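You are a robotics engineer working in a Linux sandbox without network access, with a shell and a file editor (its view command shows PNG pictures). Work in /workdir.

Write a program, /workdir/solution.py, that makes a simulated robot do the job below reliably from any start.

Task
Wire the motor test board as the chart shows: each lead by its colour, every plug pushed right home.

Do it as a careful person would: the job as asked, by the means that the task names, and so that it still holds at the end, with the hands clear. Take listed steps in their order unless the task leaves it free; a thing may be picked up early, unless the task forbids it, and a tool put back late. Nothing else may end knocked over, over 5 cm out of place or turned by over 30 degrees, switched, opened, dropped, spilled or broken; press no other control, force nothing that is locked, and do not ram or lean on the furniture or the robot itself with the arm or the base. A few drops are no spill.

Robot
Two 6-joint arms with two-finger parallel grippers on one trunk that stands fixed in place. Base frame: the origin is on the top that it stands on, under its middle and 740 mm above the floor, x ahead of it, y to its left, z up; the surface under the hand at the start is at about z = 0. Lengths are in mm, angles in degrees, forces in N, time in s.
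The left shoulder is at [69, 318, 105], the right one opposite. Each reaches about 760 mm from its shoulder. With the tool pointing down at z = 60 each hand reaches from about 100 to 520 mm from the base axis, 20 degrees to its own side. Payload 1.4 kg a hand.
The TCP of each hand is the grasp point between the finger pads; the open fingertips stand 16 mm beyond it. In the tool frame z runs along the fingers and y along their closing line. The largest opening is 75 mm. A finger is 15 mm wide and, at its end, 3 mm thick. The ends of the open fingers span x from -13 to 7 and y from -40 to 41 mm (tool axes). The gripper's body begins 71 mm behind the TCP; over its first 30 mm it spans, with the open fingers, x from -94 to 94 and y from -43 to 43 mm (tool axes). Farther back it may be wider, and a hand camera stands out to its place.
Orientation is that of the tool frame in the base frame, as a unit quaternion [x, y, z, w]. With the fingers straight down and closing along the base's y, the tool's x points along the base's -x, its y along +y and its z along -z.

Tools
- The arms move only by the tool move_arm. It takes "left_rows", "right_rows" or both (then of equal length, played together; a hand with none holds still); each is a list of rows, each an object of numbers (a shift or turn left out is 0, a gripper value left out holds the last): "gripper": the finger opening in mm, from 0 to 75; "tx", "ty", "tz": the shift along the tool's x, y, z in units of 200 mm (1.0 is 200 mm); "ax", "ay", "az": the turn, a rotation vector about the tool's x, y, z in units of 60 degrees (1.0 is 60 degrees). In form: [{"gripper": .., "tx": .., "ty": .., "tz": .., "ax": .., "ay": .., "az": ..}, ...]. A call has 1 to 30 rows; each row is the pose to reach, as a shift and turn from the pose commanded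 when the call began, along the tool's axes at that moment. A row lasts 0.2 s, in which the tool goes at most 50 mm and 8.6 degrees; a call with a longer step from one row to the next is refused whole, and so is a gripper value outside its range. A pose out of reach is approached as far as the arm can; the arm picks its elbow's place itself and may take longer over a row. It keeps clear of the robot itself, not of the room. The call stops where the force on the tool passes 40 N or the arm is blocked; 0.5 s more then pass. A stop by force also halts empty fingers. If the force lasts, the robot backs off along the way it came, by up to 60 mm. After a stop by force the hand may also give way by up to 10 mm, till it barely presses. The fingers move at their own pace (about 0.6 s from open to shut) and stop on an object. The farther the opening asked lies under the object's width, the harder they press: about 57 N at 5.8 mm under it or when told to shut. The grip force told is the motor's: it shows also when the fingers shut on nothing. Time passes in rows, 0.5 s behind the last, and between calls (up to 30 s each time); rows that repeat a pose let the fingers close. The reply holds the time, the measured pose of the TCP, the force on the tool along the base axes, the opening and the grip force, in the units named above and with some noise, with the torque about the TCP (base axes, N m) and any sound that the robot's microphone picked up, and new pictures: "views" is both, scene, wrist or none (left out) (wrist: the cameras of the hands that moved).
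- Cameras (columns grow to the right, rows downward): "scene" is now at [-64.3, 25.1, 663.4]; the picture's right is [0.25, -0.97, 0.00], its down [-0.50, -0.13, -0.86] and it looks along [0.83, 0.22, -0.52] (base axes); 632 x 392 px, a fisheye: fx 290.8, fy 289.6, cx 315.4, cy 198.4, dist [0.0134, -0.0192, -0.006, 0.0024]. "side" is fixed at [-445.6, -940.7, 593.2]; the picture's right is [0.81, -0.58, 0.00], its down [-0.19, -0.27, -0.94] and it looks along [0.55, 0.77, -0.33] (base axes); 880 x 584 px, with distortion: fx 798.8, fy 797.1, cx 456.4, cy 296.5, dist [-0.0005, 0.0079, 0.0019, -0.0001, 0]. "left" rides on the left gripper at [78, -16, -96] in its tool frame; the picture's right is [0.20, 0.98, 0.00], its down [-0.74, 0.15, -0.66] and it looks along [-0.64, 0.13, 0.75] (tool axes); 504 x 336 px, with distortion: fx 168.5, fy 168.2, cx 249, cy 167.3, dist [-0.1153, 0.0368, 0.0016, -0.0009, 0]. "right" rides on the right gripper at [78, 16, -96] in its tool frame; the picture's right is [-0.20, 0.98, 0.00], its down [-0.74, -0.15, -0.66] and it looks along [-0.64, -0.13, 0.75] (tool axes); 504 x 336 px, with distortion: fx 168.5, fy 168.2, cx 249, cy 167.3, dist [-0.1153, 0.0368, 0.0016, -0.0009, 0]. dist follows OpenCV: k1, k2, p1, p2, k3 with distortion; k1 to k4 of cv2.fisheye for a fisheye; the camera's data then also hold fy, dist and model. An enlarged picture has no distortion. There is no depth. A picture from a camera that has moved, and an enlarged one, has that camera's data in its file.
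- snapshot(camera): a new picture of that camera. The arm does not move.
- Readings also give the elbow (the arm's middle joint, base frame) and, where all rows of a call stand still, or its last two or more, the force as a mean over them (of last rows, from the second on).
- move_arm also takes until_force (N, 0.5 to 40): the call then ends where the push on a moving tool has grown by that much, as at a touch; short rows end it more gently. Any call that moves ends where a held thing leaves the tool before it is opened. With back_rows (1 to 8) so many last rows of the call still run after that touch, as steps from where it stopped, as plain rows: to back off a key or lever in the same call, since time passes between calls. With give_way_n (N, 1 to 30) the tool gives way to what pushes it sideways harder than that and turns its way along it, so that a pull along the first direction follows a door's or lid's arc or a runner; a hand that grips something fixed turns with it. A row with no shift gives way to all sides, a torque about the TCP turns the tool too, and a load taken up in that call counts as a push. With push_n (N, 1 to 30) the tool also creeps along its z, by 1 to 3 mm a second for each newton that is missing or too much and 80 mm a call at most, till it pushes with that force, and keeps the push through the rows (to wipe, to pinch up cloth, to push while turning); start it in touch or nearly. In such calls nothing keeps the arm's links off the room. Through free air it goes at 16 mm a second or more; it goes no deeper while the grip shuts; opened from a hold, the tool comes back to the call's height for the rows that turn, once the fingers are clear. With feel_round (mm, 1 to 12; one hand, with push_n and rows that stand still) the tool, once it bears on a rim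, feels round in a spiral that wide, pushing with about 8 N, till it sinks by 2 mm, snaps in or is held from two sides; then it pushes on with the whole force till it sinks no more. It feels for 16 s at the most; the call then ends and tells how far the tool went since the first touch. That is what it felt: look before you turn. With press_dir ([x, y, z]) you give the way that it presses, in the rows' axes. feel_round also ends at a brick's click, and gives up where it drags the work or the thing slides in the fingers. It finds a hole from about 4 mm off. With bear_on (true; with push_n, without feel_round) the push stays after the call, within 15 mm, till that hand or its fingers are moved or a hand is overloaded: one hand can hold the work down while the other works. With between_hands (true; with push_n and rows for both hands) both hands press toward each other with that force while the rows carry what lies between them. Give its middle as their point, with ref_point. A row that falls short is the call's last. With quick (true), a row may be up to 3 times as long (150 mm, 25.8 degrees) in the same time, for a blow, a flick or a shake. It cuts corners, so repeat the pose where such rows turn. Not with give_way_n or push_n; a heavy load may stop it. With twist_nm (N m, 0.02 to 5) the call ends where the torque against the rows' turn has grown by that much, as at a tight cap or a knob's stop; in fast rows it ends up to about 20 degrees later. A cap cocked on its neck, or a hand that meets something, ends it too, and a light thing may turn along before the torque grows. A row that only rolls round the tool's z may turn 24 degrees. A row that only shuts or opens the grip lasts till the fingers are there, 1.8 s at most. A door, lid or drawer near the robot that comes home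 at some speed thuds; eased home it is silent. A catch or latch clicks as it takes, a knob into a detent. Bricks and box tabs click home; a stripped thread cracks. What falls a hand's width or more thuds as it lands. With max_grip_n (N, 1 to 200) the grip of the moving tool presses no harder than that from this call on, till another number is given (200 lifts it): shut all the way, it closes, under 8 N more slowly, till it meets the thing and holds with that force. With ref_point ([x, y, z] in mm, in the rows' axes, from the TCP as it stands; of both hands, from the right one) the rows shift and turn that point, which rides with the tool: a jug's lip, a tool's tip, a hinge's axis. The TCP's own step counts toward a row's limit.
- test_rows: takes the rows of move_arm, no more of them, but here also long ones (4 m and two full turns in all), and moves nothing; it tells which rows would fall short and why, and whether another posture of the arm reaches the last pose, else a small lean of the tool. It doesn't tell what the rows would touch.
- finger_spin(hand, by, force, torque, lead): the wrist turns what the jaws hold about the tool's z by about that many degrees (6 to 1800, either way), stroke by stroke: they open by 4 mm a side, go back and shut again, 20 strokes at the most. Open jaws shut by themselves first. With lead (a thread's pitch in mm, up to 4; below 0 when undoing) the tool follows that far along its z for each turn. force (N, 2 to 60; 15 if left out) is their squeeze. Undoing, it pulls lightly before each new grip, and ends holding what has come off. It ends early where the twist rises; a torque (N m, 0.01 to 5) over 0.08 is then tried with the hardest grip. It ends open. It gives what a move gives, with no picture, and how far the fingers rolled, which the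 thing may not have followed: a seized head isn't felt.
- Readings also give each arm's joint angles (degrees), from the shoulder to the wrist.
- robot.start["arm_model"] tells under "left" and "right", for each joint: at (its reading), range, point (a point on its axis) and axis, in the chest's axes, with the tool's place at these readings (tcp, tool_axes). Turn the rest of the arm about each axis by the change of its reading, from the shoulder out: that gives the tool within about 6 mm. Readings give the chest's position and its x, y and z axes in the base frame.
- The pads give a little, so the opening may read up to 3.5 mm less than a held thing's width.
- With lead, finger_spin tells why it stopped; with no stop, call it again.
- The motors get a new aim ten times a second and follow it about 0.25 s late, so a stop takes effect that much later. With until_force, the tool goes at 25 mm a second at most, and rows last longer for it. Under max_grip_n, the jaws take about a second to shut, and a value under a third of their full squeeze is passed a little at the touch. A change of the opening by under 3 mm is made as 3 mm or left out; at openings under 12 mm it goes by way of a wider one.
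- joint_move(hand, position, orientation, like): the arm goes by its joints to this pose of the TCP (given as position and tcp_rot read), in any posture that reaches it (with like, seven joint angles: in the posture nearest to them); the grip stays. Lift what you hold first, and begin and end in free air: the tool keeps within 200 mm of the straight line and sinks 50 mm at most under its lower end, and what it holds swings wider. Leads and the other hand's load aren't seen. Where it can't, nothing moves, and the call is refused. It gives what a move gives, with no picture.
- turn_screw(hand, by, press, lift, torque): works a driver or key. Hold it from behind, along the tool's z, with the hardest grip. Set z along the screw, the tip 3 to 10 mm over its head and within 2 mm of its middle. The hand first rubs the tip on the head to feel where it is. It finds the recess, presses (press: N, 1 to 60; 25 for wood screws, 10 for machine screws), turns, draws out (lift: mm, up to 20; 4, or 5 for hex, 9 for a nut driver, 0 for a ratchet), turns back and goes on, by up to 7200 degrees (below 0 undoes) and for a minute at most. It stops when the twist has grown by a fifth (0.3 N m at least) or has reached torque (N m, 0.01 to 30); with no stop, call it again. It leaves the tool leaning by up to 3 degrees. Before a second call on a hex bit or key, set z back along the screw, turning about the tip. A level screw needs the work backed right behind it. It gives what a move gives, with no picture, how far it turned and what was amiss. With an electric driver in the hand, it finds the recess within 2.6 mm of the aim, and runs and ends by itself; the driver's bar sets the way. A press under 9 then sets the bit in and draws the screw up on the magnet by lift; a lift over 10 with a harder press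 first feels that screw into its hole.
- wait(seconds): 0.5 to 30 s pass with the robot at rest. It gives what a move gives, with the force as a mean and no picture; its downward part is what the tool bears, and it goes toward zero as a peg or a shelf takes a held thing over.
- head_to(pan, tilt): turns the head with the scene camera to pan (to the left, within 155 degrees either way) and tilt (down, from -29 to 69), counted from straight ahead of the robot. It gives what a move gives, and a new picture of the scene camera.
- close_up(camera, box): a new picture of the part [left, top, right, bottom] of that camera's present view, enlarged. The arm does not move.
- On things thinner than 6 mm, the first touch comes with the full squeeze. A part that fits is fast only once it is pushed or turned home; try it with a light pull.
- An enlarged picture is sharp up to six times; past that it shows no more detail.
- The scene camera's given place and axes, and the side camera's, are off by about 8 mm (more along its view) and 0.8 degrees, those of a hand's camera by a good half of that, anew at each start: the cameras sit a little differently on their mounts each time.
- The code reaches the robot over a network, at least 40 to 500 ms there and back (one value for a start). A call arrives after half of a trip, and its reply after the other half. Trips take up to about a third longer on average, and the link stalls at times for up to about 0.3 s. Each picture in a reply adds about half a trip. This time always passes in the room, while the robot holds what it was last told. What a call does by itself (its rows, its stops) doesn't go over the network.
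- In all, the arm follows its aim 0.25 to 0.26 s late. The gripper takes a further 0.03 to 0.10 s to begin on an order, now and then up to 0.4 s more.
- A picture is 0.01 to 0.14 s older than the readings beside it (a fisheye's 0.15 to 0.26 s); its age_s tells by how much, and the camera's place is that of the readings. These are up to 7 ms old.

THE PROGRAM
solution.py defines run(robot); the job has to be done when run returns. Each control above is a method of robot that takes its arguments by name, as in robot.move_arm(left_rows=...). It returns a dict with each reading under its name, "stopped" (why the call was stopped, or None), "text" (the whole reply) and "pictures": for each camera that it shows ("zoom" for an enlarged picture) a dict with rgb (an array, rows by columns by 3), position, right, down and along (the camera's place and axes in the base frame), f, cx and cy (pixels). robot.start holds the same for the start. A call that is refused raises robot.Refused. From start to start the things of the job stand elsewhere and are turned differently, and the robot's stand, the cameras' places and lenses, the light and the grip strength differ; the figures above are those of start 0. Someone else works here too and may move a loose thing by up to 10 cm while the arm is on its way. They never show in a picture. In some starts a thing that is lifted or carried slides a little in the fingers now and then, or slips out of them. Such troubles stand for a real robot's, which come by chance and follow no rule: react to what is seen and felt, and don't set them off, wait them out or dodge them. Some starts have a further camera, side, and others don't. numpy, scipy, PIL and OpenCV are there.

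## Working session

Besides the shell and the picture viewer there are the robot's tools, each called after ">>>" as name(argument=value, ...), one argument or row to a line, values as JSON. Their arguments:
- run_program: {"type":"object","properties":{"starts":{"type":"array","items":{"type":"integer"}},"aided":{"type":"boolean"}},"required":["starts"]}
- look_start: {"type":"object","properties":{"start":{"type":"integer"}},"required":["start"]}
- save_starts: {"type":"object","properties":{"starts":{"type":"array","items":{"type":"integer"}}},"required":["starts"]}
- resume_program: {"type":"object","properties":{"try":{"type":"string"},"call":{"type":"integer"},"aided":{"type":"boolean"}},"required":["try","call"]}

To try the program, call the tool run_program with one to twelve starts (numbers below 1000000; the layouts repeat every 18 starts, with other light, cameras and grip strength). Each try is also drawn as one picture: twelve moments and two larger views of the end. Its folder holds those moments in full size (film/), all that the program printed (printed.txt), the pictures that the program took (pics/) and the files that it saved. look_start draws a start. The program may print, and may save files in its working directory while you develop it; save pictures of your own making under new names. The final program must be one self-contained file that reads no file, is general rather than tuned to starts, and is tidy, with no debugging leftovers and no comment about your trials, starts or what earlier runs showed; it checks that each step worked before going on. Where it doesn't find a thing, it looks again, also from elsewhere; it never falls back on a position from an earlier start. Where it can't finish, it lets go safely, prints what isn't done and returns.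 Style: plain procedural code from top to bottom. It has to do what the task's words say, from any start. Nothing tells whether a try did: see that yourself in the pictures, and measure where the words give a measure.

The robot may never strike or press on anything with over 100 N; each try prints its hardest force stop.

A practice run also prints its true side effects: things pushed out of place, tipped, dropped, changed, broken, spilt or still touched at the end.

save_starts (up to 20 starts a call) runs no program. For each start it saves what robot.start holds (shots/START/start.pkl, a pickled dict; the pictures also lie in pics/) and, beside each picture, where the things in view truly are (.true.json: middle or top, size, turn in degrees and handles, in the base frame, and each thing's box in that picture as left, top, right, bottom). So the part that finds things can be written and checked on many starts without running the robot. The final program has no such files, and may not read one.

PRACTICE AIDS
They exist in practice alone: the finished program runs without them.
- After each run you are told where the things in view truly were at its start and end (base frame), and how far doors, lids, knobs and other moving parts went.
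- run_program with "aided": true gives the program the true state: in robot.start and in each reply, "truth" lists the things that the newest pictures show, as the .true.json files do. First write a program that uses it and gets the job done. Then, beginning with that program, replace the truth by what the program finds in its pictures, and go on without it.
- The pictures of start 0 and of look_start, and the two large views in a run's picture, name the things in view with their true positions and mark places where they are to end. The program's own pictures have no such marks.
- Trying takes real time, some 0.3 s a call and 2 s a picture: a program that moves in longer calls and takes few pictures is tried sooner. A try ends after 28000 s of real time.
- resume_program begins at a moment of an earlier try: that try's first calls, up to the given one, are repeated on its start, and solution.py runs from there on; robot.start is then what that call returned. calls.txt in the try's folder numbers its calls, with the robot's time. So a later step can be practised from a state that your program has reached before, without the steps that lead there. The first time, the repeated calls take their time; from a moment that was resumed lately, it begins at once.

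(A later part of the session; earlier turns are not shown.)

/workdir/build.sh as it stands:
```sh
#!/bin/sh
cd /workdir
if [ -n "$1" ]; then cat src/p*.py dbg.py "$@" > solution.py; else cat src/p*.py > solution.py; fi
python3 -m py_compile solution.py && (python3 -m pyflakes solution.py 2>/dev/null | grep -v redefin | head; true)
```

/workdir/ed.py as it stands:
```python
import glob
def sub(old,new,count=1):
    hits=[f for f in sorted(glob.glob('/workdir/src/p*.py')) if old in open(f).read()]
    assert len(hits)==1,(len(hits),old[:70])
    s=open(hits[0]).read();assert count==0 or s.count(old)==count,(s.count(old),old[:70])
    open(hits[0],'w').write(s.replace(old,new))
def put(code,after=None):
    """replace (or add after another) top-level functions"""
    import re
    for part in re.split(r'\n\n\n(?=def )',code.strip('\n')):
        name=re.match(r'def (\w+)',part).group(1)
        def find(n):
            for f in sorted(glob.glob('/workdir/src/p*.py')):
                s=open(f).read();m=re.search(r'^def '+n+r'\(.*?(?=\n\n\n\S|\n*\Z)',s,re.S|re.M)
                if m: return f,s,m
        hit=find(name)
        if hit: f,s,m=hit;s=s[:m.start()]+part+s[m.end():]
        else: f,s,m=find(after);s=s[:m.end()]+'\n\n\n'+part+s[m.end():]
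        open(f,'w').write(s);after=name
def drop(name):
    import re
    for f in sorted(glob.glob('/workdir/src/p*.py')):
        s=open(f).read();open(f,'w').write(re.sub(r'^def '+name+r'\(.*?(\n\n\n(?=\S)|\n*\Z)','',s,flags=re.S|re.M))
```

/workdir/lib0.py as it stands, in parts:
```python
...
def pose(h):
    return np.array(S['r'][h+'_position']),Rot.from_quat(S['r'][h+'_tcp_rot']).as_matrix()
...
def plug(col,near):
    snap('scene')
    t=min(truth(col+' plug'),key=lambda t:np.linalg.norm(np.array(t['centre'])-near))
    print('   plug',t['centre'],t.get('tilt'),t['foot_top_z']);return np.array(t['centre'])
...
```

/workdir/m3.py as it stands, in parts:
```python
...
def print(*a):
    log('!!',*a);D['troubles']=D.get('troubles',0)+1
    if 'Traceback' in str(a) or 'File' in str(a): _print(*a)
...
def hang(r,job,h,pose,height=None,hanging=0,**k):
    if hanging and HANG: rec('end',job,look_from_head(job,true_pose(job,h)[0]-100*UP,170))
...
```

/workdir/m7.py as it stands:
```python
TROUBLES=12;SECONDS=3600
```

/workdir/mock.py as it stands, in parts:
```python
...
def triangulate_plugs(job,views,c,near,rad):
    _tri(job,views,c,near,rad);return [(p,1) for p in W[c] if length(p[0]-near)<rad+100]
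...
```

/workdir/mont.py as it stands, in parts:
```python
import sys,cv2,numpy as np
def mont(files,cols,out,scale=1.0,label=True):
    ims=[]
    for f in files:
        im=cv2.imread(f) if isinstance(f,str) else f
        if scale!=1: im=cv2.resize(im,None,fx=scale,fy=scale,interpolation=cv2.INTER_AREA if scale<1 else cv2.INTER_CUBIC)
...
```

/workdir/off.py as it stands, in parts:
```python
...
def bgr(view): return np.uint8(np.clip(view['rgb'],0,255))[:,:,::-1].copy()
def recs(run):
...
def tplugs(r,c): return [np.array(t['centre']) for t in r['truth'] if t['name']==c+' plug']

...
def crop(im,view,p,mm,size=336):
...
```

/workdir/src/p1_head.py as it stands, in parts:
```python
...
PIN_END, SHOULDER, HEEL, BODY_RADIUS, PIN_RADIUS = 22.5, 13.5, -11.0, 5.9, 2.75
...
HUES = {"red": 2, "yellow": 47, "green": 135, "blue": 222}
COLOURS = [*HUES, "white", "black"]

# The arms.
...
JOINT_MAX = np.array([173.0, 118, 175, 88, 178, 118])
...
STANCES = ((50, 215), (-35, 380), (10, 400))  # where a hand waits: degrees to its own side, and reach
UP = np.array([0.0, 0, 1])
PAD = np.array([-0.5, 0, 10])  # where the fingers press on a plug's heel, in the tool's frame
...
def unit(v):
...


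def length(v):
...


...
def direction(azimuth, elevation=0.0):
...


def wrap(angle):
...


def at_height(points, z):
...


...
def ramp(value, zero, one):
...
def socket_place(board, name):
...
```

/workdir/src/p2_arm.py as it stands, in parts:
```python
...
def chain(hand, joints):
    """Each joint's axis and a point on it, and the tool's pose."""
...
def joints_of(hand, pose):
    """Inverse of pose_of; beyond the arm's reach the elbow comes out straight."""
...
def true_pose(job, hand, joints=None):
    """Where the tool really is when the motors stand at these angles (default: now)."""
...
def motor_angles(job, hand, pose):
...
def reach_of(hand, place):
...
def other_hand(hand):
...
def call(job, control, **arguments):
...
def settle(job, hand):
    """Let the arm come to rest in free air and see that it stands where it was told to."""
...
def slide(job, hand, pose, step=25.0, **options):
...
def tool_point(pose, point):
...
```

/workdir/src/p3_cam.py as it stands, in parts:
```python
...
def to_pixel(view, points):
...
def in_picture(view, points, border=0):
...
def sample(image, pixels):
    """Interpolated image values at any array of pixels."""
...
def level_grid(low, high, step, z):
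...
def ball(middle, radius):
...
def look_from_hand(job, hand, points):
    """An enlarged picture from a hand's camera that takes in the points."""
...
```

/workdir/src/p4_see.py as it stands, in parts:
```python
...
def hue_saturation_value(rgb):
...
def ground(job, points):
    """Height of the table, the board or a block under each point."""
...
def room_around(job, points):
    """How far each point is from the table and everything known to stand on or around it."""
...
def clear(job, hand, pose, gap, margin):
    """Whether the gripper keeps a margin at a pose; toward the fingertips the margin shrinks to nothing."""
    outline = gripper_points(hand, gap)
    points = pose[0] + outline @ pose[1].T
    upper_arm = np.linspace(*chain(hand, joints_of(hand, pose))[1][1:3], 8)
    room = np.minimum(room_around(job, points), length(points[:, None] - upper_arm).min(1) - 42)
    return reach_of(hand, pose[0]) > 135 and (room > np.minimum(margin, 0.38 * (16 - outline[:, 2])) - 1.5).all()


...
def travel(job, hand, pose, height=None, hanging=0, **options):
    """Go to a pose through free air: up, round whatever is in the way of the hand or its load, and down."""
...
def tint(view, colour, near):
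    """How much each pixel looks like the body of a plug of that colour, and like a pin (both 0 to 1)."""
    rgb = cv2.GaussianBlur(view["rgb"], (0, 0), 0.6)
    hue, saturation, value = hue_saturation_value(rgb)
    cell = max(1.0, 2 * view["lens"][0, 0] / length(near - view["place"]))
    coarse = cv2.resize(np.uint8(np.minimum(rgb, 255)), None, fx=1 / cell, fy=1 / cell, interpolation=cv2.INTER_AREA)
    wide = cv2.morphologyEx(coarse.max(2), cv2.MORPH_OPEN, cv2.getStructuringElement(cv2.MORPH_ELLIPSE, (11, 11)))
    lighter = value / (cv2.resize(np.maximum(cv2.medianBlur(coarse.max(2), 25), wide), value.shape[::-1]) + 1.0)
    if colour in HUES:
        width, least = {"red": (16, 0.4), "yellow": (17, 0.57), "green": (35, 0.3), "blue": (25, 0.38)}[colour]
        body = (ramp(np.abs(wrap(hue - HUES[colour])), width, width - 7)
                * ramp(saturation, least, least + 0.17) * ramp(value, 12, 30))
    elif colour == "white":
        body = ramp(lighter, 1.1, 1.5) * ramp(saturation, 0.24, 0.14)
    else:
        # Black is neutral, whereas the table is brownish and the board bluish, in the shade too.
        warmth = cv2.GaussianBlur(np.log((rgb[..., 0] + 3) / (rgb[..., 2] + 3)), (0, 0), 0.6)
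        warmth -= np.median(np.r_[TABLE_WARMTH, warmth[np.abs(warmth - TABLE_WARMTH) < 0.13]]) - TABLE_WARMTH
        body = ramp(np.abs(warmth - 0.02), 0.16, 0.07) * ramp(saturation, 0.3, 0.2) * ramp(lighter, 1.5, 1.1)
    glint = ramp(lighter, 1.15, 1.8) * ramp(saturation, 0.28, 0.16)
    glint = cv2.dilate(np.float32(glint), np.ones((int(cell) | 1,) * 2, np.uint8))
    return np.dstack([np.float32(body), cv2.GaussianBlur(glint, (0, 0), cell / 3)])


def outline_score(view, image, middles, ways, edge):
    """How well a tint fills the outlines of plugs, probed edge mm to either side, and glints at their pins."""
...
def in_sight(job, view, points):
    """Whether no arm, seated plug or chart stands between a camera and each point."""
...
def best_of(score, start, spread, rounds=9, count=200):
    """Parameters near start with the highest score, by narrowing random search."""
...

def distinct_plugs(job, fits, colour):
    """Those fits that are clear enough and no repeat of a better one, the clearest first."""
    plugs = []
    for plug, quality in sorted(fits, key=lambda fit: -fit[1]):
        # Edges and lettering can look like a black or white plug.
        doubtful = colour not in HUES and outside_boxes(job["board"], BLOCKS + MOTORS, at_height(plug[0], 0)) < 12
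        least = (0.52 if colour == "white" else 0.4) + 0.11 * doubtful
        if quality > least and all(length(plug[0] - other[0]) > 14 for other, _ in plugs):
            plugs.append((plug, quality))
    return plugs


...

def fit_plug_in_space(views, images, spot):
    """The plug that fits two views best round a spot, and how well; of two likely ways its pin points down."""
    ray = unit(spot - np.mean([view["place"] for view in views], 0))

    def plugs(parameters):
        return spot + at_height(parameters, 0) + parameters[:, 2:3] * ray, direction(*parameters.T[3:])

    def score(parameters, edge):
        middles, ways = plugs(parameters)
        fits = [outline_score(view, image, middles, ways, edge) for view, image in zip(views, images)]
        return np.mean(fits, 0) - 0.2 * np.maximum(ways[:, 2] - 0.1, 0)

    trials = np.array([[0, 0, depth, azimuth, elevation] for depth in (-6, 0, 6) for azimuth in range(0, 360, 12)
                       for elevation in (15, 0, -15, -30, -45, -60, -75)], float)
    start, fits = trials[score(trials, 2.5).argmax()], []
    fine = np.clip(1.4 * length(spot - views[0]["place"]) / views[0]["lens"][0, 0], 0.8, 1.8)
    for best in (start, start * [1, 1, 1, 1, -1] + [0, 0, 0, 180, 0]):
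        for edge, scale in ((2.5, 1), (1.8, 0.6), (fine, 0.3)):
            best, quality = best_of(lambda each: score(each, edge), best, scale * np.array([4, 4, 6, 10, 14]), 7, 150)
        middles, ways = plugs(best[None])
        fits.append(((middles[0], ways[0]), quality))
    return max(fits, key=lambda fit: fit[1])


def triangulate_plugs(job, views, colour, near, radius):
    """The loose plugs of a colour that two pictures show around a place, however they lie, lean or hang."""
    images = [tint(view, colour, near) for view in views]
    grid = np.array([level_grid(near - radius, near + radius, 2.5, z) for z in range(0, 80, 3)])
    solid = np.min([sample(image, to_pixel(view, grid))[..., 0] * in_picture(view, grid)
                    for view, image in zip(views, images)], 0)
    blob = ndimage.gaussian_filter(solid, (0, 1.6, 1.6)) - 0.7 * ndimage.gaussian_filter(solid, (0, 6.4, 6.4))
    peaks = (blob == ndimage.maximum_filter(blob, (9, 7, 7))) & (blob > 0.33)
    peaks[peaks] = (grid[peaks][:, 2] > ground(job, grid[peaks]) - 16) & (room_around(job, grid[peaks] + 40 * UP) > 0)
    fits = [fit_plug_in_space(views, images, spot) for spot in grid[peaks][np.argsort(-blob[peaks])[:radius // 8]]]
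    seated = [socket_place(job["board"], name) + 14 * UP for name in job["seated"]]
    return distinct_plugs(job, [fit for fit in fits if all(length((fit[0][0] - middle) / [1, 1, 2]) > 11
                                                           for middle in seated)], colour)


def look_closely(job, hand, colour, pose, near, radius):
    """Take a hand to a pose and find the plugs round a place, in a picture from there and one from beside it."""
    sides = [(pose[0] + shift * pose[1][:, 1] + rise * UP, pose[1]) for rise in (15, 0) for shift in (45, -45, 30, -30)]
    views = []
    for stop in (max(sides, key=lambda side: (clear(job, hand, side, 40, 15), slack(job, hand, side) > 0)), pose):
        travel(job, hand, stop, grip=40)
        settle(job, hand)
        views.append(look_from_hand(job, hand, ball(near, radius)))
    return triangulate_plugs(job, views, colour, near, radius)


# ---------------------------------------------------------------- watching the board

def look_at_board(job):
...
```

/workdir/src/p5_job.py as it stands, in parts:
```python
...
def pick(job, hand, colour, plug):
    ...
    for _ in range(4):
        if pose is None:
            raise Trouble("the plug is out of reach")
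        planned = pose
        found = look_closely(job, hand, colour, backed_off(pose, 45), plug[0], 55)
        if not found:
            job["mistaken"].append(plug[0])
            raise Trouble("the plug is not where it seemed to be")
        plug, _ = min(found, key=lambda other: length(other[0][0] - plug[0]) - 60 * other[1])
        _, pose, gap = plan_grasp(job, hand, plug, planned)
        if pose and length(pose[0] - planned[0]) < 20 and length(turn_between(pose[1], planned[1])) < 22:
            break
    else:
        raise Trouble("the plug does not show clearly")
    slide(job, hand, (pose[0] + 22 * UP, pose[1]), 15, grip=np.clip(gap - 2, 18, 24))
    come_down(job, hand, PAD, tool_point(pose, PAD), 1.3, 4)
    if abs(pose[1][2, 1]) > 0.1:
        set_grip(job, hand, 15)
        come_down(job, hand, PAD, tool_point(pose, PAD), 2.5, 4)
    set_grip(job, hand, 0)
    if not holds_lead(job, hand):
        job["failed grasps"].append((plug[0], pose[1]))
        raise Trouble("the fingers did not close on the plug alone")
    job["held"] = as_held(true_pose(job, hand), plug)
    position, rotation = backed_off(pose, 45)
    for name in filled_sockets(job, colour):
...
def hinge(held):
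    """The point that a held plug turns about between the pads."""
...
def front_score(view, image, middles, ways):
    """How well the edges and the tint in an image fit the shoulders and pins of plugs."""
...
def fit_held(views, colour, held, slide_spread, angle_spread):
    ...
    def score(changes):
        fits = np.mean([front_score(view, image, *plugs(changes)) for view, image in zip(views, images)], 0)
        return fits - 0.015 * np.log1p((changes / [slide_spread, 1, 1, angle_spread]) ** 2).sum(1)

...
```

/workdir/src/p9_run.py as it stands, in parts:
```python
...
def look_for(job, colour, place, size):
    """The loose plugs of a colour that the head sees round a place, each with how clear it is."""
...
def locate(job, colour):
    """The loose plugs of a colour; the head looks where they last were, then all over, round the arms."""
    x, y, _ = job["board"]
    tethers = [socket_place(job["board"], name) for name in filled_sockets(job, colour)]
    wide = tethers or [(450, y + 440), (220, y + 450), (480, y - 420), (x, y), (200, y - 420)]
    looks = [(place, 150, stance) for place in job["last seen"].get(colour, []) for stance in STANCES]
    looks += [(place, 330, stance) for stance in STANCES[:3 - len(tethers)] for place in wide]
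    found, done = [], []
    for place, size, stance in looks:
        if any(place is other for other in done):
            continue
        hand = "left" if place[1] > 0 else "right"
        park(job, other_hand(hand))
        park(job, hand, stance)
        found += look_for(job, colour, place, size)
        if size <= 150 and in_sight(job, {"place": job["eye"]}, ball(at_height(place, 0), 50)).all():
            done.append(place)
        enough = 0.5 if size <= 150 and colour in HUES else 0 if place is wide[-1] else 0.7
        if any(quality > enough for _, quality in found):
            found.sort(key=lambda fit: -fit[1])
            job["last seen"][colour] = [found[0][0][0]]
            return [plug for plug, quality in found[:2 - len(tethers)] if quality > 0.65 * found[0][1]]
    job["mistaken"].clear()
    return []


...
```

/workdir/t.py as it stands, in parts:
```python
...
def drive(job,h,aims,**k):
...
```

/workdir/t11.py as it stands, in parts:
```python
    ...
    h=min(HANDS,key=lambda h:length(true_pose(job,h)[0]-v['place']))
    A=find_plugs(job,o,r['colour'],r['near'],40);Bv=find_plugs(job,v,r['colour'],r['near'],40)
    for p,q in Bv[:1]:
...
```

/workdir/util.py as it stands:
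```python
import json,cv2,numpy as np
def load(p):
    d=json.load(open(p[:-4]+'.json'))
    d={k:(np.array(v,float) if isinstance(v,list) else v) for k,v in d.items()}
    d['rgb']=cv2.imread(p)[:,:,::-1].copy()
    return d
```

```bash
cd /workdir && cat > e.py <<'E'
from ed import *
drop('fit_plug_in_space')
put('''def stereo_score(views, images, middles, ways, edge):
    """The outline score over two views; where they leave a choice, a plug's pin does not point up."""
    fits = [outline_score(view, image, middles, ways, edge) for view, image in zip(views, images)]
    return np.mean(fits, 0) - 0.2 * np.maximum(ways[:, 2] - 0.1, 0)


def fit_plug_in_space(views, images, plug):
    """Refine a plug in two views; returns it and how well it fits."""
    ray = unit(plug[0] - np.mean([view["place"] for view in views], 0))
    side = unit(np.cross(plug[1], ray))
    shifts = np.array([4 * np.cross(ray, side), 1.5 * side, 5 * ray])
    leans = np.array([0.13 * side, 0.3 * np.cross(plug[1], side)])

    def plugs(changes):
        return plug[0] + changes[:, :3] @ shifts, unit(plug[1] + changes[:, 3:] @ leans)

    fine, best = np.clip(1.4 * length(plug[0] - views[0]["place"]) / views[0]["lens"][0, 0], 0.8, 1.8), np.zeros(5)
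    for edge, spread in ((2.2, 1), (fine, 0.5), (fine / 2, 0.2)):
        best, _ = best_of(lambda changes: stereo_score(views, images, *plugs(changes), edge), best, [spread] * 5, 6, 100)
    middles, ways = plugs(best[None])
    return (middles[0], ways[0]), stereo_score(views, images, middles, ways, fine)[0]
''','find_plugs')
put('''def triangulate_plugs(job, views, colour, near, radius):
    """The loose plugs of a colour that two pictures show around a place, however they lie, lean or hang."""
    images = [tint(view, colour, near) for view in views]
    grid = np.array([level_grid(near - radius, near + radius, 2.5, z) for z in range(0, 80, 3)])
    solid = np.min([sample(image, to_pixel(view, grid))[..., 0] * in_picture(view, grid)
                    for view, image in zip(views, images)], 0)
    blob = ndimage.gaussian_filter(solid, (0, 1.6, 1.6)) - 0.7 * ndimage.gaussian_filter(solid, (0, 6.4, 6.4))
    peaks = (blob == ndimage.maximum_filter(blob, (7, 5, 5))) & (blob > 0.3)
    peaks[peaks] = (grid[peaks][:, 2] > ground(job, grid[peaks]) - 16) & (room_around(job, grid[peaks] + 40 * UP) > 0)
    trials = np.array(list(itertools.product(range(0, 360, 12), (20, 0, -20, -40, -60, -75), (-8, -3, 2, 7), (-3, 0, 3))))
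    ways = direction(trials[:, 0], trials[:, 1])
    shifts = trials[:, 2:3] * ways + trials[:, 3:] * direction(trials[:, 0] + 90)
    starts = []
    for spot in grid[peaks][np.argsort(-blob[peaks])[:radius // 6]]:
        scores = stereo_score(views, images, spot + shifts, ways, 2.8)
        for _ in range(4):
            best = scores.argmax()
            starts.append((scores[best], (spot + shifts[best], ways[best])))
            scores[(ways @ ways[best] > 0.8) & (length(shifts - shifts[best]) < 7)] = -1
    starts.sort(key=lambda start: -start[0])
    fits = [fit_plug_in_space(views, images, plug) for score, plug in starts[:16] if score > 0.25]
    seated = [socket_place(job["board"], name) + 14 * UP for name in job["seated"]]
    return distinct_plugs(job, [fit for fit in fits if all(length((fit[0][0] - middle) / [1, 1, 2]) > 11
                                                           for middle in seated)], colour)
''')
E
python3 e.py; cat > t12.py <<'E'
from off import *
t0=time.time();n=0
for r in recs(sys.argv[1]):
    if 'other' not in r: continue
    job=r['job'];v=r['view'];o=dict(r['other'],rgb=np.float32(r['other']['rgb']));n+=1
    F=triangulate_plugs(job,[o,v],r['colour'],r['near'],r['radius']);T=[t for t in r['truth'] if t['name']==r['colour']+' plug' and np.abs(np.array(t['centre'])-r['near'])[:2].max()<r['radius']-5 and t['centre'][2]!=44]
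    s='';bad=len(F)<max(len(T),1)
    for p,q in F:
        t=min(T,key=lambda t:length(np.array(t['centre'])-p[0]),default=None);tilt=np.degrees(np.arccos(-p[1][2]))
        if t is None or length(np.array(t['centre'])-p[0])>22: s+=f' ?{p[0].round()} {tilt:.0f} q{q:.2f}';bad|=q<.8
        else: s+=f" dz{p[0][2]-t['centre'][2]:.0f} tilt{tilt:.0f}/{t['tilt']} q{q:.2f}";bad|=abs(tilt-t['tilt'])>8 or q<.75
    if bad or len(sys.argv)>2: print(r['dir'][9:],r['n'],r['radius'],len(T),s)
print(n,(time.time()-t0)/n)
E
OMP_NUM_THREADS=1 python3 t12.py 045
```

```text
0 104 55 2  dz-4 tilt92/90 q0.78 dz-4 tilt91/90 q0.51
0 126 170 2  dz6 tilt58/90 q0.47 dz2 tilt85/90 q0.46
0 132 55 2  dz0 tilt83/90 q0.68 dz-0 tilt96/90 q0.64
0 185 55 1  dz-6 tilt64/66 q0.73
0 191 55 1  dz-4 tilt65/66 q0.65
0 214 55 1  dz-1 tilt69/67 q0.66
0 220 55 1  dz-1 tilt64/67 q0.69
0 303 170 2  dz-6 tilt62/90 q0.93 dz-11 tilt63/90 q0.81
1 114 55 1  dz2 tilt91/89 q0.73
1 172 55 1  dz1 tilt59/61 q0.56
1 178 55 1  dz1 tilt81/61 q0.59
1 206 55 1  dz-2 tilt74/75 q0.55
1 219 170 1  dz3 tilt63/75 q0.48
1 225 55 1  dz-1 tilt79/75 q0.60
1 270 170 1  dz-3 tilt62/65 q0.41
1 276 55 1 
1 362 55 1  dz-0 tilt96/87 q0.75
1 393 170 1  dz10 tilt59/87 q0.47
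1 400 55 1  dz-3 tilt58/87 q0.55
1 406 55 1  dz1 tilt96/87 q0.81
1 432 55 1  dz3 tilt96/87 q0.81
1 497 55 1  dz-3 tilt75/76 q0.56
1 518 55 1  dz-1 tilt81/83 q0.67
1 524 55 1  dz-1 tilt93/83 q0.63
1 555 55 2  dz3 tilt96/90 q0.99 dz0 tilt94/90 q0.93 dz8 tilt85/90 q0.68
1 939 55 0  ?[ 199. -153.   10.] 94 q0.87 ?[ 267. -136.   20.] 78 q0.56
1 945 55 0  ?[ 196. -152.    3.] 92 q0.75
13 93 55 2  dz0 tilt96/90 q0.71 dz1 tilt93/90 q0.68 dz5 tilt58/90 q0.41
13 144 170 1  dz-0 tilt88/90 q0.46
13 189 55 2  dz-3 tilt96/95 q0.79 dz3 tilt65/90 q0.60
13 213 55 2  dz-4 tilt95/98 q0.76 dz13 tilt30/98 q0.58
13 286 170 2  ?[331. 622.  40.] 71 q0.40
13 292 55 2  dz3 tilt95/98 q0.69 dz4 tilt94/90 q0.60
13 298 55 2  dz-1 tilt94/98 q0.74 dz-1 tilt94/90 q0.52
13 338 55 2  dz-2 tilt99/98 q0.77 dz-2 tilt91/90 q0.60
13 409 170 2  ?[326. 623.  44.] 56 q0.41
13 415 55 2  dz5 tilt93/98 q0.66 dz4 tilt91/90 q0.52
13 421 55 2  dz-3 tilt96/98 q0.69 dz-1 tilt95/90 q0.52 dz14 tilt48/98 q0.51
13 427 55 2  dz0 tilt96/98 q0.72 dz0 tilt90/90 q0.61
13 452 55 2  dz-4 tilt96/98 q0.75 dz11 tilt33/98 q0.59
13 523 170 2  ?[323. 616.  60.] 63 q0.45
13 529 55 2  dz1 tilt96/98 q0.76 dz2 tilt95/90 q0.69
13 535 55 2  dz-7 tilt101/98 q0.67 dz9 tilt60/98 q0.55 dz9 tilt97/90 q0.42
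13 541 55 2  dz0 tilt98/98 q0.77 dz1 tilt89/90 q0.70
13 614 170 2 
13 620 170 2  ?[326. 617.  52.] 72 q0.43
13 626 55 2  dz0 tilt103/98 q0.57 dz5 tilt68/90 q0.41
13 632 55 2  dz-2 tilt96/98 q0.75 dz-1 tilt91/90 q0.61 dz12 tilt9/98 q0.41
13 705 170 2  ?[322. 617.  55.] 57 q0.44
13 711 55 2  dz2 tilt95/98 q0.66 dz9 tilt65/90 q0.51
13 717 55 2  dz-0 tilt95/98 q0.76 dz-1 tilt83/90 q0.64
13 723 55 2  dz-2 tilt96/98 q0.78 dz-2 tilt90/90 q0.54
13 729 55 2  dz-5 tilt98/98 q0.65 dz9 tilt44/98 q0.56
13 753 55 2  dz-1 tilt84/90 q0.76 dz-4 tilt87/101 q0.73
13 788 55 2  dz-2 tilt99/98 q0.65 dz5 tilt67/90 q0.55
13 794 55 2  dz-3 tilt96/98 q0.61 dz17 tilt95/98 q0.41
13 838 55 2  dz-3 tilt91/88 q1.07 dz-4 tilt81/90 q0.99
13 859 170 2  dz-5 tilt79/90 q0.71 dz2 tilt78/90 q0.66 dz-12 tilt56/90 q0.53
13 867 55 1  dz-12 tilt80/90 q0.71
13 873 55 1  dz2 tilt62/90 q0.58
9 113 170 2  dz-11 tilt77/89 q0.71 dz-15 tilt84/90 q0.59
96 0.26528217891852063
```

```bash
cd /workdir && cat > t13.py <<'E'
from off import *
ims=[]
for a in sys.argv[1:]:
    run,ns=a.split(':');R=[r for r in recs(run) if r['dir']==run and r['kind'] in('hand','head')]
    for n in ns.split(','):
        r=[r for r in R if r['n']<=int(n)][-1];v=r['view'];c=r['colour']
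        T=[p for p in tplugs(r,c) if p[2]!=44];p=min(T,key=lambda p:length(p-r['near'])) if T else r['near']
        t=tint(v,c,r['near']);h,s,val=hue_saturation_value(v['rgb'])
        g=lambda x:np.uint8(np.dstack([np.clip(x,0,1)*255]*3))
        ims.append(np.vstack([crop(i,v,p,36,200) for i in(bgr(v),np.uint8(np.dstack([t[...,1],t[...,0],t[...,0]])*255),g(s),g((h-20)/50))]))
cv2.imwrite('v/a.png',np.hstack(ims))
E
OMP_NUM_THREADS=1 python3 t13.py 045_start1:178,276,400,393 045_start13:292,614 034_start13:311,357
```

```text
(no output)
```

View /workdir/v/a.png

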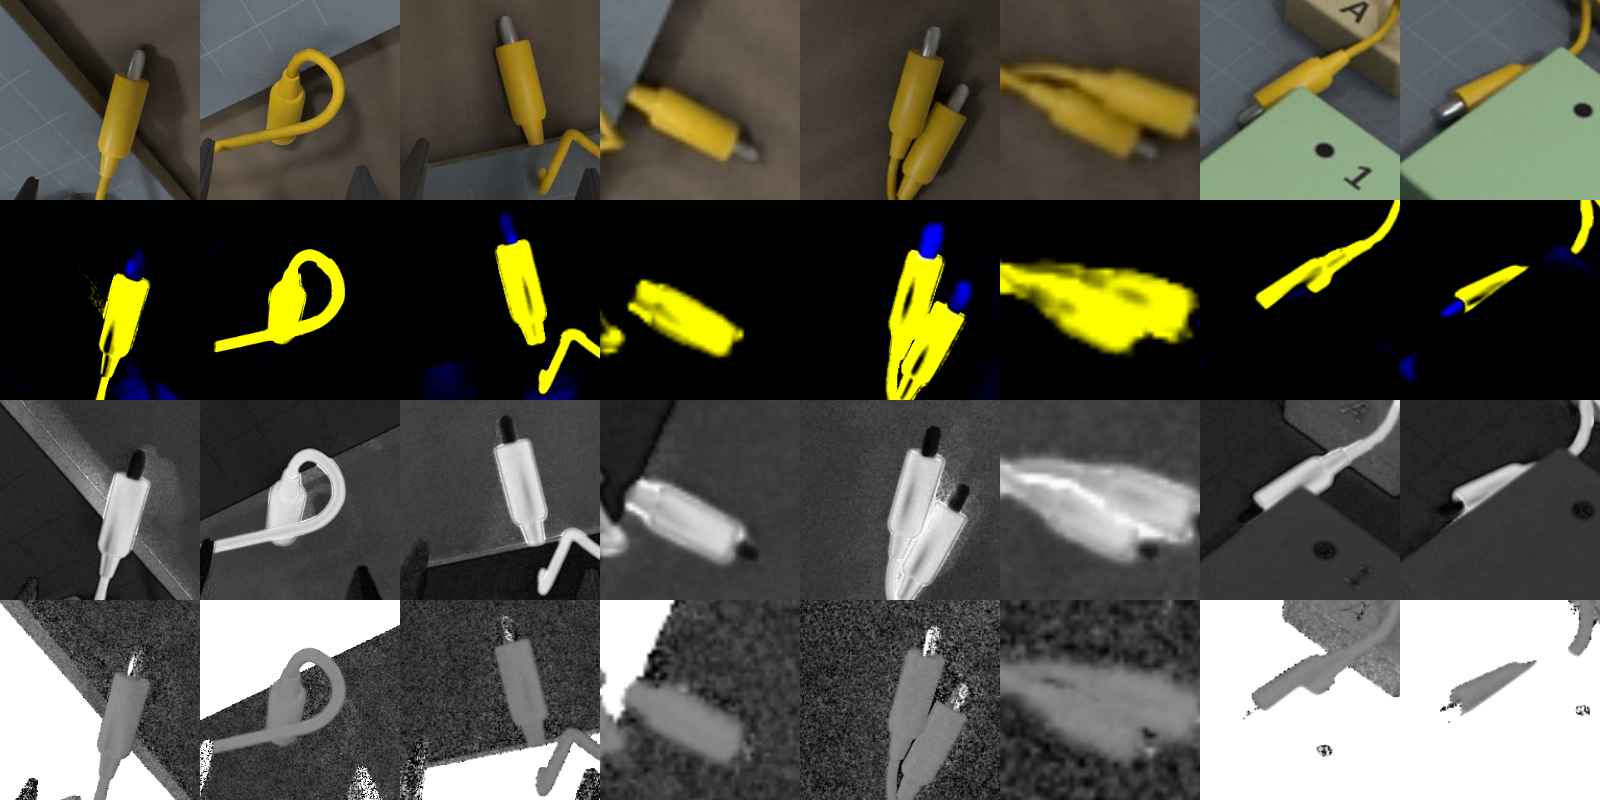

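```bash
cd /workdir && cat > e.py <<'E'
from ed import *
sub('''        width, least = {"red": (16, 0.4), "yellow": (17, 0.57), "green": (35, 0.3), "blue": (25, 0.38)}[colour]
        body = (ramp(np.abs(wrap(hue - HUES[colour])), width, width - 7)
                * ramp(saturation, least, least + 0.17) * ramp(value, 12, 30))''','''        width, pale, full = TINTS[colour]
        body = (ramp(np.abs(wrap(hue - HUES[colour])), width, width - 7)
                * ramp(saturation, pale, full) * ramp(value, 12, 30))''')
sub('''COLOURS = [*HUES, "white", "black"]
''','''# How far a plug's hue may be off, and the saturations from which it begins to count and counts fully.
TINTS = {"red": (16, 0.4, 0.57), "yellow": (17, 0.56, 0.67), "green": (35, 0.3, 0.47), "blue": (25, 0.38, 0.55)}
''')
sub('def distinct_plugs(job, fits, colour):','def distinct_plugs(job, fits, colour, least=0.4):')
sub('''        least = (0.52 if colour == "white" else 0.4) + 0.11 * doubtful
        if quality > least and all(''','''        enough = least + 0.12 * (colour == "white") + 0.11 * doubtful
        if quality > enough and all(''')
sub('''    fits = [fit_plug_in_space(views, images, plug) for score, plug in starts[:16] if score > 0.25]
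    seated = [socket_place(job["board"], name) + 14 * UP for name in job["seated"]]
    return distinct_plugs(job, [fit for fit in fits if all(length((fit[0][0] - middle) / [1, 1, 2]) > 11
                                                           for middle in seated)], colour)
''','''    seated, found = [socket_place(job["board"], name) + 14 * UP for name in job["seated"]], []
    for (middle, way), quality in (fit_plug_in_space(views, images, plug) for score, plug in starts[:30] if score > 0.2):
        if all(length((middle - other) / [1, 1, 2]) > 11 for other in seated):
            lowest = ground(job, ball(middle, 5)).min() + BODY_RADIUS - 1
            found.append(((at_height(middle, max(middle[2], lowest)), way), quality))
    return distinct_plugs(job, found, colour, 0.33)
''')
put('''def look_closely(job, hand, colour, pose, near, radius):
    """Take a hand to a pose and find the plugs round a place. Only the wrist rolls between the two pictures."""
    joints, roll = motor_angles(job, hand, pose), np.eye(6)[5]
    asides = [true_pose(job, hand, joints + angle * roll) for angle in (32, -32, 20, -20)
              if abs(joints[5] + angle) < JOINT_MAX[5]]
    travel(job, hand, max(asides, key=lambda aside: clear(job, hand, aside, 40, 15)), grip=40)
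    area = near + ball(0, radius) * [1, 1, 0.4]
    settle(job, hand)
    first = look_from_hand(job, hand, area)
    drive(job, hand, [np.r_[job["command"][hand][:5], joints[5]]])
    call(job, "wait", seconds=0.5)
    return triangulate_plugs(job, [first, look_from_hand(job, hand, area)], colour, near, radius)
''')
sub('''    upper_arm = np.linspace(*chain(hand, joints_of(hand, pose))[1][1:3], 8)
    room = np.minimum(room_around(job, points), length(points[:, None] - upper_arm).min(1) - 42)
    return reach_of(hand, pose[0]) > 135 and (room > np.minimum(margin, 0.38 * (16 - outline[:, 2])) - 1.5).all()''','''    shoulder, elbow, wrist = chain(hand, joints_of(hand, pose))[1][1:4]
    room = np.minimum(room_around(job, points), length(points[:, None] - np.linspace(shoulder, elbow, 8)).min(1) - 42)
    return (reach_of(hand, pose[0]) > 135 and reach_of(other_hand(hand), wrist) > 185 + margin
            and (room > np.minimum(margin, 0.38 * (16 - outline[:, 2])) - 1.5).all())''')
sub('- 60 * other[1])','- 150 * other[1])')
sub('''    slide(job, hand, (pose[0] + 22 * UP, pose[1]), 15, grip=np.clip(gap - 2, 18, 24))
''','''    # Beside another plug the fingers open so little that one of them wedges in between.
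    crowded = sum(length(other[0] - tool_point(pose, PAD)) < 26 for other, _ in found) > 1
    slide(job, hand, (pose[0] + 22 * UP, pose[1]), 15, grip=16 if crowded else np.clip(gap - 2, 18, 24))
''')
sub('''    if abs(pose[1][2, 1]) > 0.1:
''','''    if abs(pose[1][2, 1]) > 0.1 and not crowded:
''')
sub('''        fits = np.mean([front_score(view, image, *plugs(changes)) for view, image in zip(views, images)], 0)
        return fits - 0.015''','''        middles, ways = plugs(changes)
        fits = np.mean([front_score(view, image, middles, ways) for view, image in zip(views, images)], 0)
        off_the_pads = np.maximum(hinge((middles, ways)) - [5, 2, 14], 0).sum(1)
        return fits - 0.02 * off_the_pads - 0.015''')
sub('''        found += look_for(job, colour, place, size)
        if size <= 150 and in_sight(job, {"place": job["eye"]}, ball(at_height(place, 0), 50)).all():
            done.append(place)
''','''        found = distinct_plugs(job, found + look_for(job, colour, place, size), colour)
        if size <= 150 and in_sight(job, {"place": job["eye"]}, ball(at_height(place, 0), 50)).all():
            done.append(place)
        elif size <= 150 and stance != STANCES[-1] and all(length(plug[0] - place) > 50 for plug, _ in found):
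            continue
''')
sub('''            found.sort(key=lambda fit: -fit[1])
''','')
E
python3 e.py; grep -n COLOURS src/*; echo 'COLOURS=[*HUES,"white","black"]' >> off.py; OMP_NUM_THREADS=1 timeout 550 python3 mock.py 045 2>&1 | tail;  ./build.sh m3.py m7.py
```

```text
045_start0 [321.9 202.7   0.2] 12 1069 cpu 49 | yellow l91 lay[ 41 168] l71 | green r66 put[  49 -250] l66 lay[  40 -167] l73 | blue l93 lay[ 70 256] l66 | white r66 put[  49 -250] l66 lay[  40 -243] l66 | black l91 lay[-183 -208] l65 | red l84 lay[-117  232] l64
045_start1 [292.5 192.    1.2] 12 1091 cpu 48 | yellow l118 put[100 320] l66 lay[ 18 151] l63 | green r87 put[-100 -320] l66 lay[  38 -166] l73 | blue l84 lay[ 72 257] l65 | white r69 put[-100 -320] l66 lay[  38 -242] l66 | black l84 lay[-207  -44] l61 | red l77 lay[-130  228] l62
045_start13 [274.1 308.1   1.8] 12 1086 cpu 45 | yellow l133 put[ 50 320] l66 lay[ 31 162] l65 | green r66 put[  50 -320] l66 lay[  36 -165] l65 | blue l91 lay[ 59 252] l66 | white r66 put[  50 -320] l66 lay[  36 -241] l66 | black l91 lay[-216 -149] l61 | red l93 lay[-180  193] l65
045_start9 [334.4 -10.4  -1. ] 12 1014 cpu 45 | yellow l79 lay[ 38 166] r74 | green r72 lay[  17 -151] r76 | blue l65 lay[ 82 260] l64 | white r82 lay[  43 -245] r63 | black l63 lay[-221 -110] r62 | red l76 lay[-43 237] l64
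```

>>> run_program(
  starts=[0,1,9,13],
  aided=true,
)

```text
start 0: the program ran to its end; ended at 1634 s after 1156 calls; force stops 1, the hardest at 40 N; side effects: none; picture: runs/046_start0/film.png
truly, at the start (base frame, mm): red lead middle [134.0, 759.0, 3.0]; red plug middle [107.0, 679.0, 6.0], turned -5.0 degrees; red plug middle [149.0, 676.0, 6.0], turned 176.0 degrees; black lead middle [316.0, 774.0, 3.0]; black plug middle [285.0, 695.0, 6.0], turned -7.0 degrees; black plug middle [327.0, 690.0, 6.0], turned 174.0 degrees; blue lead middle [493.0, 672.0, 3.0]; blue plug middle [467.0, 592.0, 6.0], turned -4.0 degrees; blue plug middle [509.0, 589.0, 6.0], turned 177.0 degrees; yellow lead middle [424.0, 684.0, 3.0]; yellow plug middle [394.0, 605.0, 6.0], turned -8.0 degrees; yellow plug middle [435.0, 600.0, 6.0], turned 174.0 degrees; green lead middle [449.0, -236.0, 3.0]; green plug middle [414.0, -159.0, 6.0], turned -170.0 degrees; green plug middle [455.0, -152.0, 6.0], turned 10.0 degrees; white lead middle [531.0, -347.0, 3.0]
truly, at the end (base frame, mm): red lead middle [134.0, 759.0, 3.0]; red plug middle [107.0, 679.0, 6.0], turned -5.0 degrees; red plug middle [149.0, 676.0, 6.0], turned 176.0 degrees; black lead middle [316.0, 774.0, 3.0]; black plug middle [285.0, 695.0, 6.0], turned -7.0 degrees; black plug middle [327.0, 690.0, 6.0], turned 174.0 degrees; blue lead middle [411.0, 311.0, 104.0]; blue plug middle [435.0, 320.0, 44.0], turned -155.0 degrees; blue plug middle [361.0, 283.0, 44.0], turned -115.0 degrees; yellow lead middle [418.0, 273.0, 64.0]; yellow plug middle [362.0, 233.0, 44.0], turned 145.0 degrees; yellow plug middle [436.0, 244.0, 44.0], turned -167.0 degrees; green lead middle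 [427.0, 148.0, 71.0]; green plug middle [436.0, 168.0, 44.0], turned -111.0 degrees; green plug middle [362.0, 177.0, 44.0], turned 135.0 degrees; white lead middle [410.0, 62.0, 36.0]
7 seated 12 troubles 1745 s

start 1: the program ran to its end; ended at 1965 s after 1350 calls; force stops 1, the hardest at 40 N; side effects: none; picture: runs/046_start1/film.png
truly, at the start (base frame, mm): red lead middle [21.0, 741.0, 3.0]; red plug middle [48.0, 661.0, 6.0], turned 32.0 degrees; red plug middle [83.0, 684.0, 6.0], turned -147.0 degrees; black lead middle [271.0, 739.0, 3.0]; black plug middle [241.0, 660.0, 6.0], turned -7.0 degrees; black plug middle [283.0, 655.0, 6.0], turned 175.0 degrees; blue lead middle [354.0, 688.0, 3.0]; blue plug middle [352.0, 603.0, 6.0], turned 12.0 degrees; blue plug middle [393.0, 613.0, 6.0], turned -167.0 degrees; yellow lead middle [489.0, 766.0, 3.0]; yellow plug middle [452.0, 690.0, 6.0], turned -13.0 degrees; yellow plug middle [493.0, 682.0, 6.0], turned 168.0 degrees; green lead middle [352.0, -252.0, 3.0]; green plug middle [336.0, -169.0, 6.0], turned 177.0 degrees; green plug middle [378.0, -172.0, 6.0], turned -4.0 degrees; white lead middle [612.0, -326.0, 3.0]
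truly, at the end (base frame, mm): red lead middle [242.0, 198.0, 68.0]; red plug middle [212.0, 274.0, 44.0], turned -170.0 degrees; red plug middle [217.0, 144.0, 44.0], turned 25.0 degrees; black lead middle [225.0, 35.0, 42.0]; black plug middle [219.0, 77.0, 44.0], turned 150.0 degrees; black plug middle [129.0, 57.0, 7.0], turned -123.0 degrees; blue lead middle [356.0, 306.0, 88.0]; blue plug middle [399.0, 305.0, 44.0], turned -161.0 degrees; blue plug middle [327.0, 266.0, 44.0], turned 154.0 degrees; yellow lead middle [396.0, 246.0, 74.0]; yellow plug middle [328.0, 217.0, 44.0], turned 143.0 degrees; yellow plug middle [402.0, 229.0, 44.0], turned -168.0 degrees; green lead middle [372.0, 124.0, 59.0]; green plug middle [404.0, 153.0, 44.0], turned -2.0 degrees; green plug middle [330.0, 160.0, 44.0], turned -47.0 degrees; white lead middle [371.0, 106.0, 104.0]
11 seated 7 troubles 2178 s

start 9: the program ran to its end; ended at 1760 s after 1295 calls; force stops 0; side effects: none; picture: runs/046_start9/film.png
truly, at the start (base frame, mm): red lead middle [155.0, 516.0, 3.0]; red plug middle [153.0, 432.0, 6.0], turned 12.0 degrees; red plug middle [194.0, 441.0, 6.0], turned -167.0 degrees; black lead middle [312.0, 469.0, 3.0]; black plug middle [271.0, 395.0, 6.0], turned -15.0 degrees; black plug middle [312.0, 385.0, 6.0], turned 166.0 degrees; blue lead middle [490.0, 428.0, 3.0]; blue plug middle [466.0, 347.0, 6.0], turned -3.0 degrees; blue plug middle [508.0, 345.0, 6.0], turned 178.0 degrees; yellow lead middle [505.0, 489.0, 4.0]; yellow plug middle [482.0, 407.0, 6.0], turned -7.0 degrees; yellow plug middle [523.0, 406.0, 6.0], turned -2.0 degrees; green lead middle [454.0, -535.0, 3.0]; green plug middle [434.0, -453.0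, 6.0], turned -180.0 degrees; green plug middle [476.0, -453.0, 6.0], turned -1.0 degrees; white lead middle [568.0, -617.0, 3.0]
truly, at the end (base frame, mm): red lead middle [155.0, 516.0, 3.0]; red plug middle [153.0, 432.0, 6.0], turned 12.0 degrees; red plug middle [194.0, 441.0, 6.0], turned -167.0 degrees; black lead middle [277.0, -100.0, 57.0]; black plug middle [300.0, -52.0, 24.0], turned -167.0 degrees; black plug middle [266.0, -118.0, 44.0], turned -161.0 degrees; blue lead middle [443.0, 46.0, 80.0]; blue plug middle [458.0, 101.0, 44.0], turned 174.0 degrees; blue plug middle [384.0, 66.0, 44.0], turned -103.0 degrees; yellow lead middle [433.0, 58.0, 76.0]; yellow plug middle [457.0, 25.0, 44.0], turned 169.0 degrees; yellow plug middle [383.0, 16.0, 44.0], turned 71.0 degrees; green lead middle [448.0, -63.0, 60.0]; green plug middle [456.0, -51.0, 44.0], turned 56.0 degrees; green plug middle [382.0, -40.0, 44.0], turned -164.0 degrees; white lead middle [436.0, -81.0, 99.0]
9 seated 12 troubles 2169 s

start 13: the program ran to its end; ended at 1808 s after 1174 calls; force stops 0; side effects: none; picture: runs/046_start13/film.png
truly, at the start (base frame, mm): red lead middle [156.0, 825.0, 3.0]; red plug middle [138.0, 743.0, 6.0], turned -178.0 degrees; red plug middle [178.0, 744.0, 6.0], turned -12.0 degrees; black lead middle [222.0, 787.0, 3.0]; black plug middle [244.0, 705.0, 6.0], turned 22.0 degrees; black plug middle [280.0, 725.0, 6.0], turned 26.0 degrees; blue lead middle [432.0, 708.0, 3.0]; blue plug middle [421.0, 625.0, 6.0], turned 6.0 degrees; blue plug middle [462.0, 629.0, 6.0], turned -173.0 degrees; yellow lead middle [556.0, 798.0, 3.0]; yellow plug middle [500.0, 735.0, 6.0], turned -27.0 degrees; yellow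 plug middle [537.0, 716.0, 6.0], turned 154.0 degrees; green lead middle [408.0, -209.0, 3.0]; green plug middle [368.0, -135.0, 6.0], turned -165.0 degrees; green plug middle [408.0, -125.0, 6.0], turned 14.0 degrees; white lead middle [519.0, -250.0, 3.0]
truly, at the end (base frame, mm): red lead middle [156.0, 825.0, 3.0]; red plug middle [138.0, 743.0, 6.0], turned -178.0 degrees; red plug middle [178.0, 744.0, 6.0], turned -12.0 degrees; black lead middle [218.0, 33.0, 8.0]; black plug middle [279.0, 50.0, 13.0], turned 67.0 degrees; black plug middle [270.0, 110.0, 6.0], turned 123.0 degrees; blue lead middle [363.0, 435.0, 89.0]; blue plug middle [311.0, 383.0, 44.0], turned 112.0 degrees; blue plug middle [384.0, 421.0, 44.0], turned -136.0 degrees; yellow lead middle [378.0, 364.0, 74.0]; yellow plug middle [386.0, 345.0, 44.0], turned 32.0 degrees; yellow plug middle [313.0, 333.0, 44.0], turned -14.0 degrees; green lead middle [370.0, 247.0, 79.0]; green plug middle [389.0, 269.0, 45.0], turned 17.0 degrees; green plug middle [315.0, 276.0, 44.0], turned 18.0 degrees; white lead middle [369.0, 216.0, 58.0]
8 seated 12 troubles 1864 s
```

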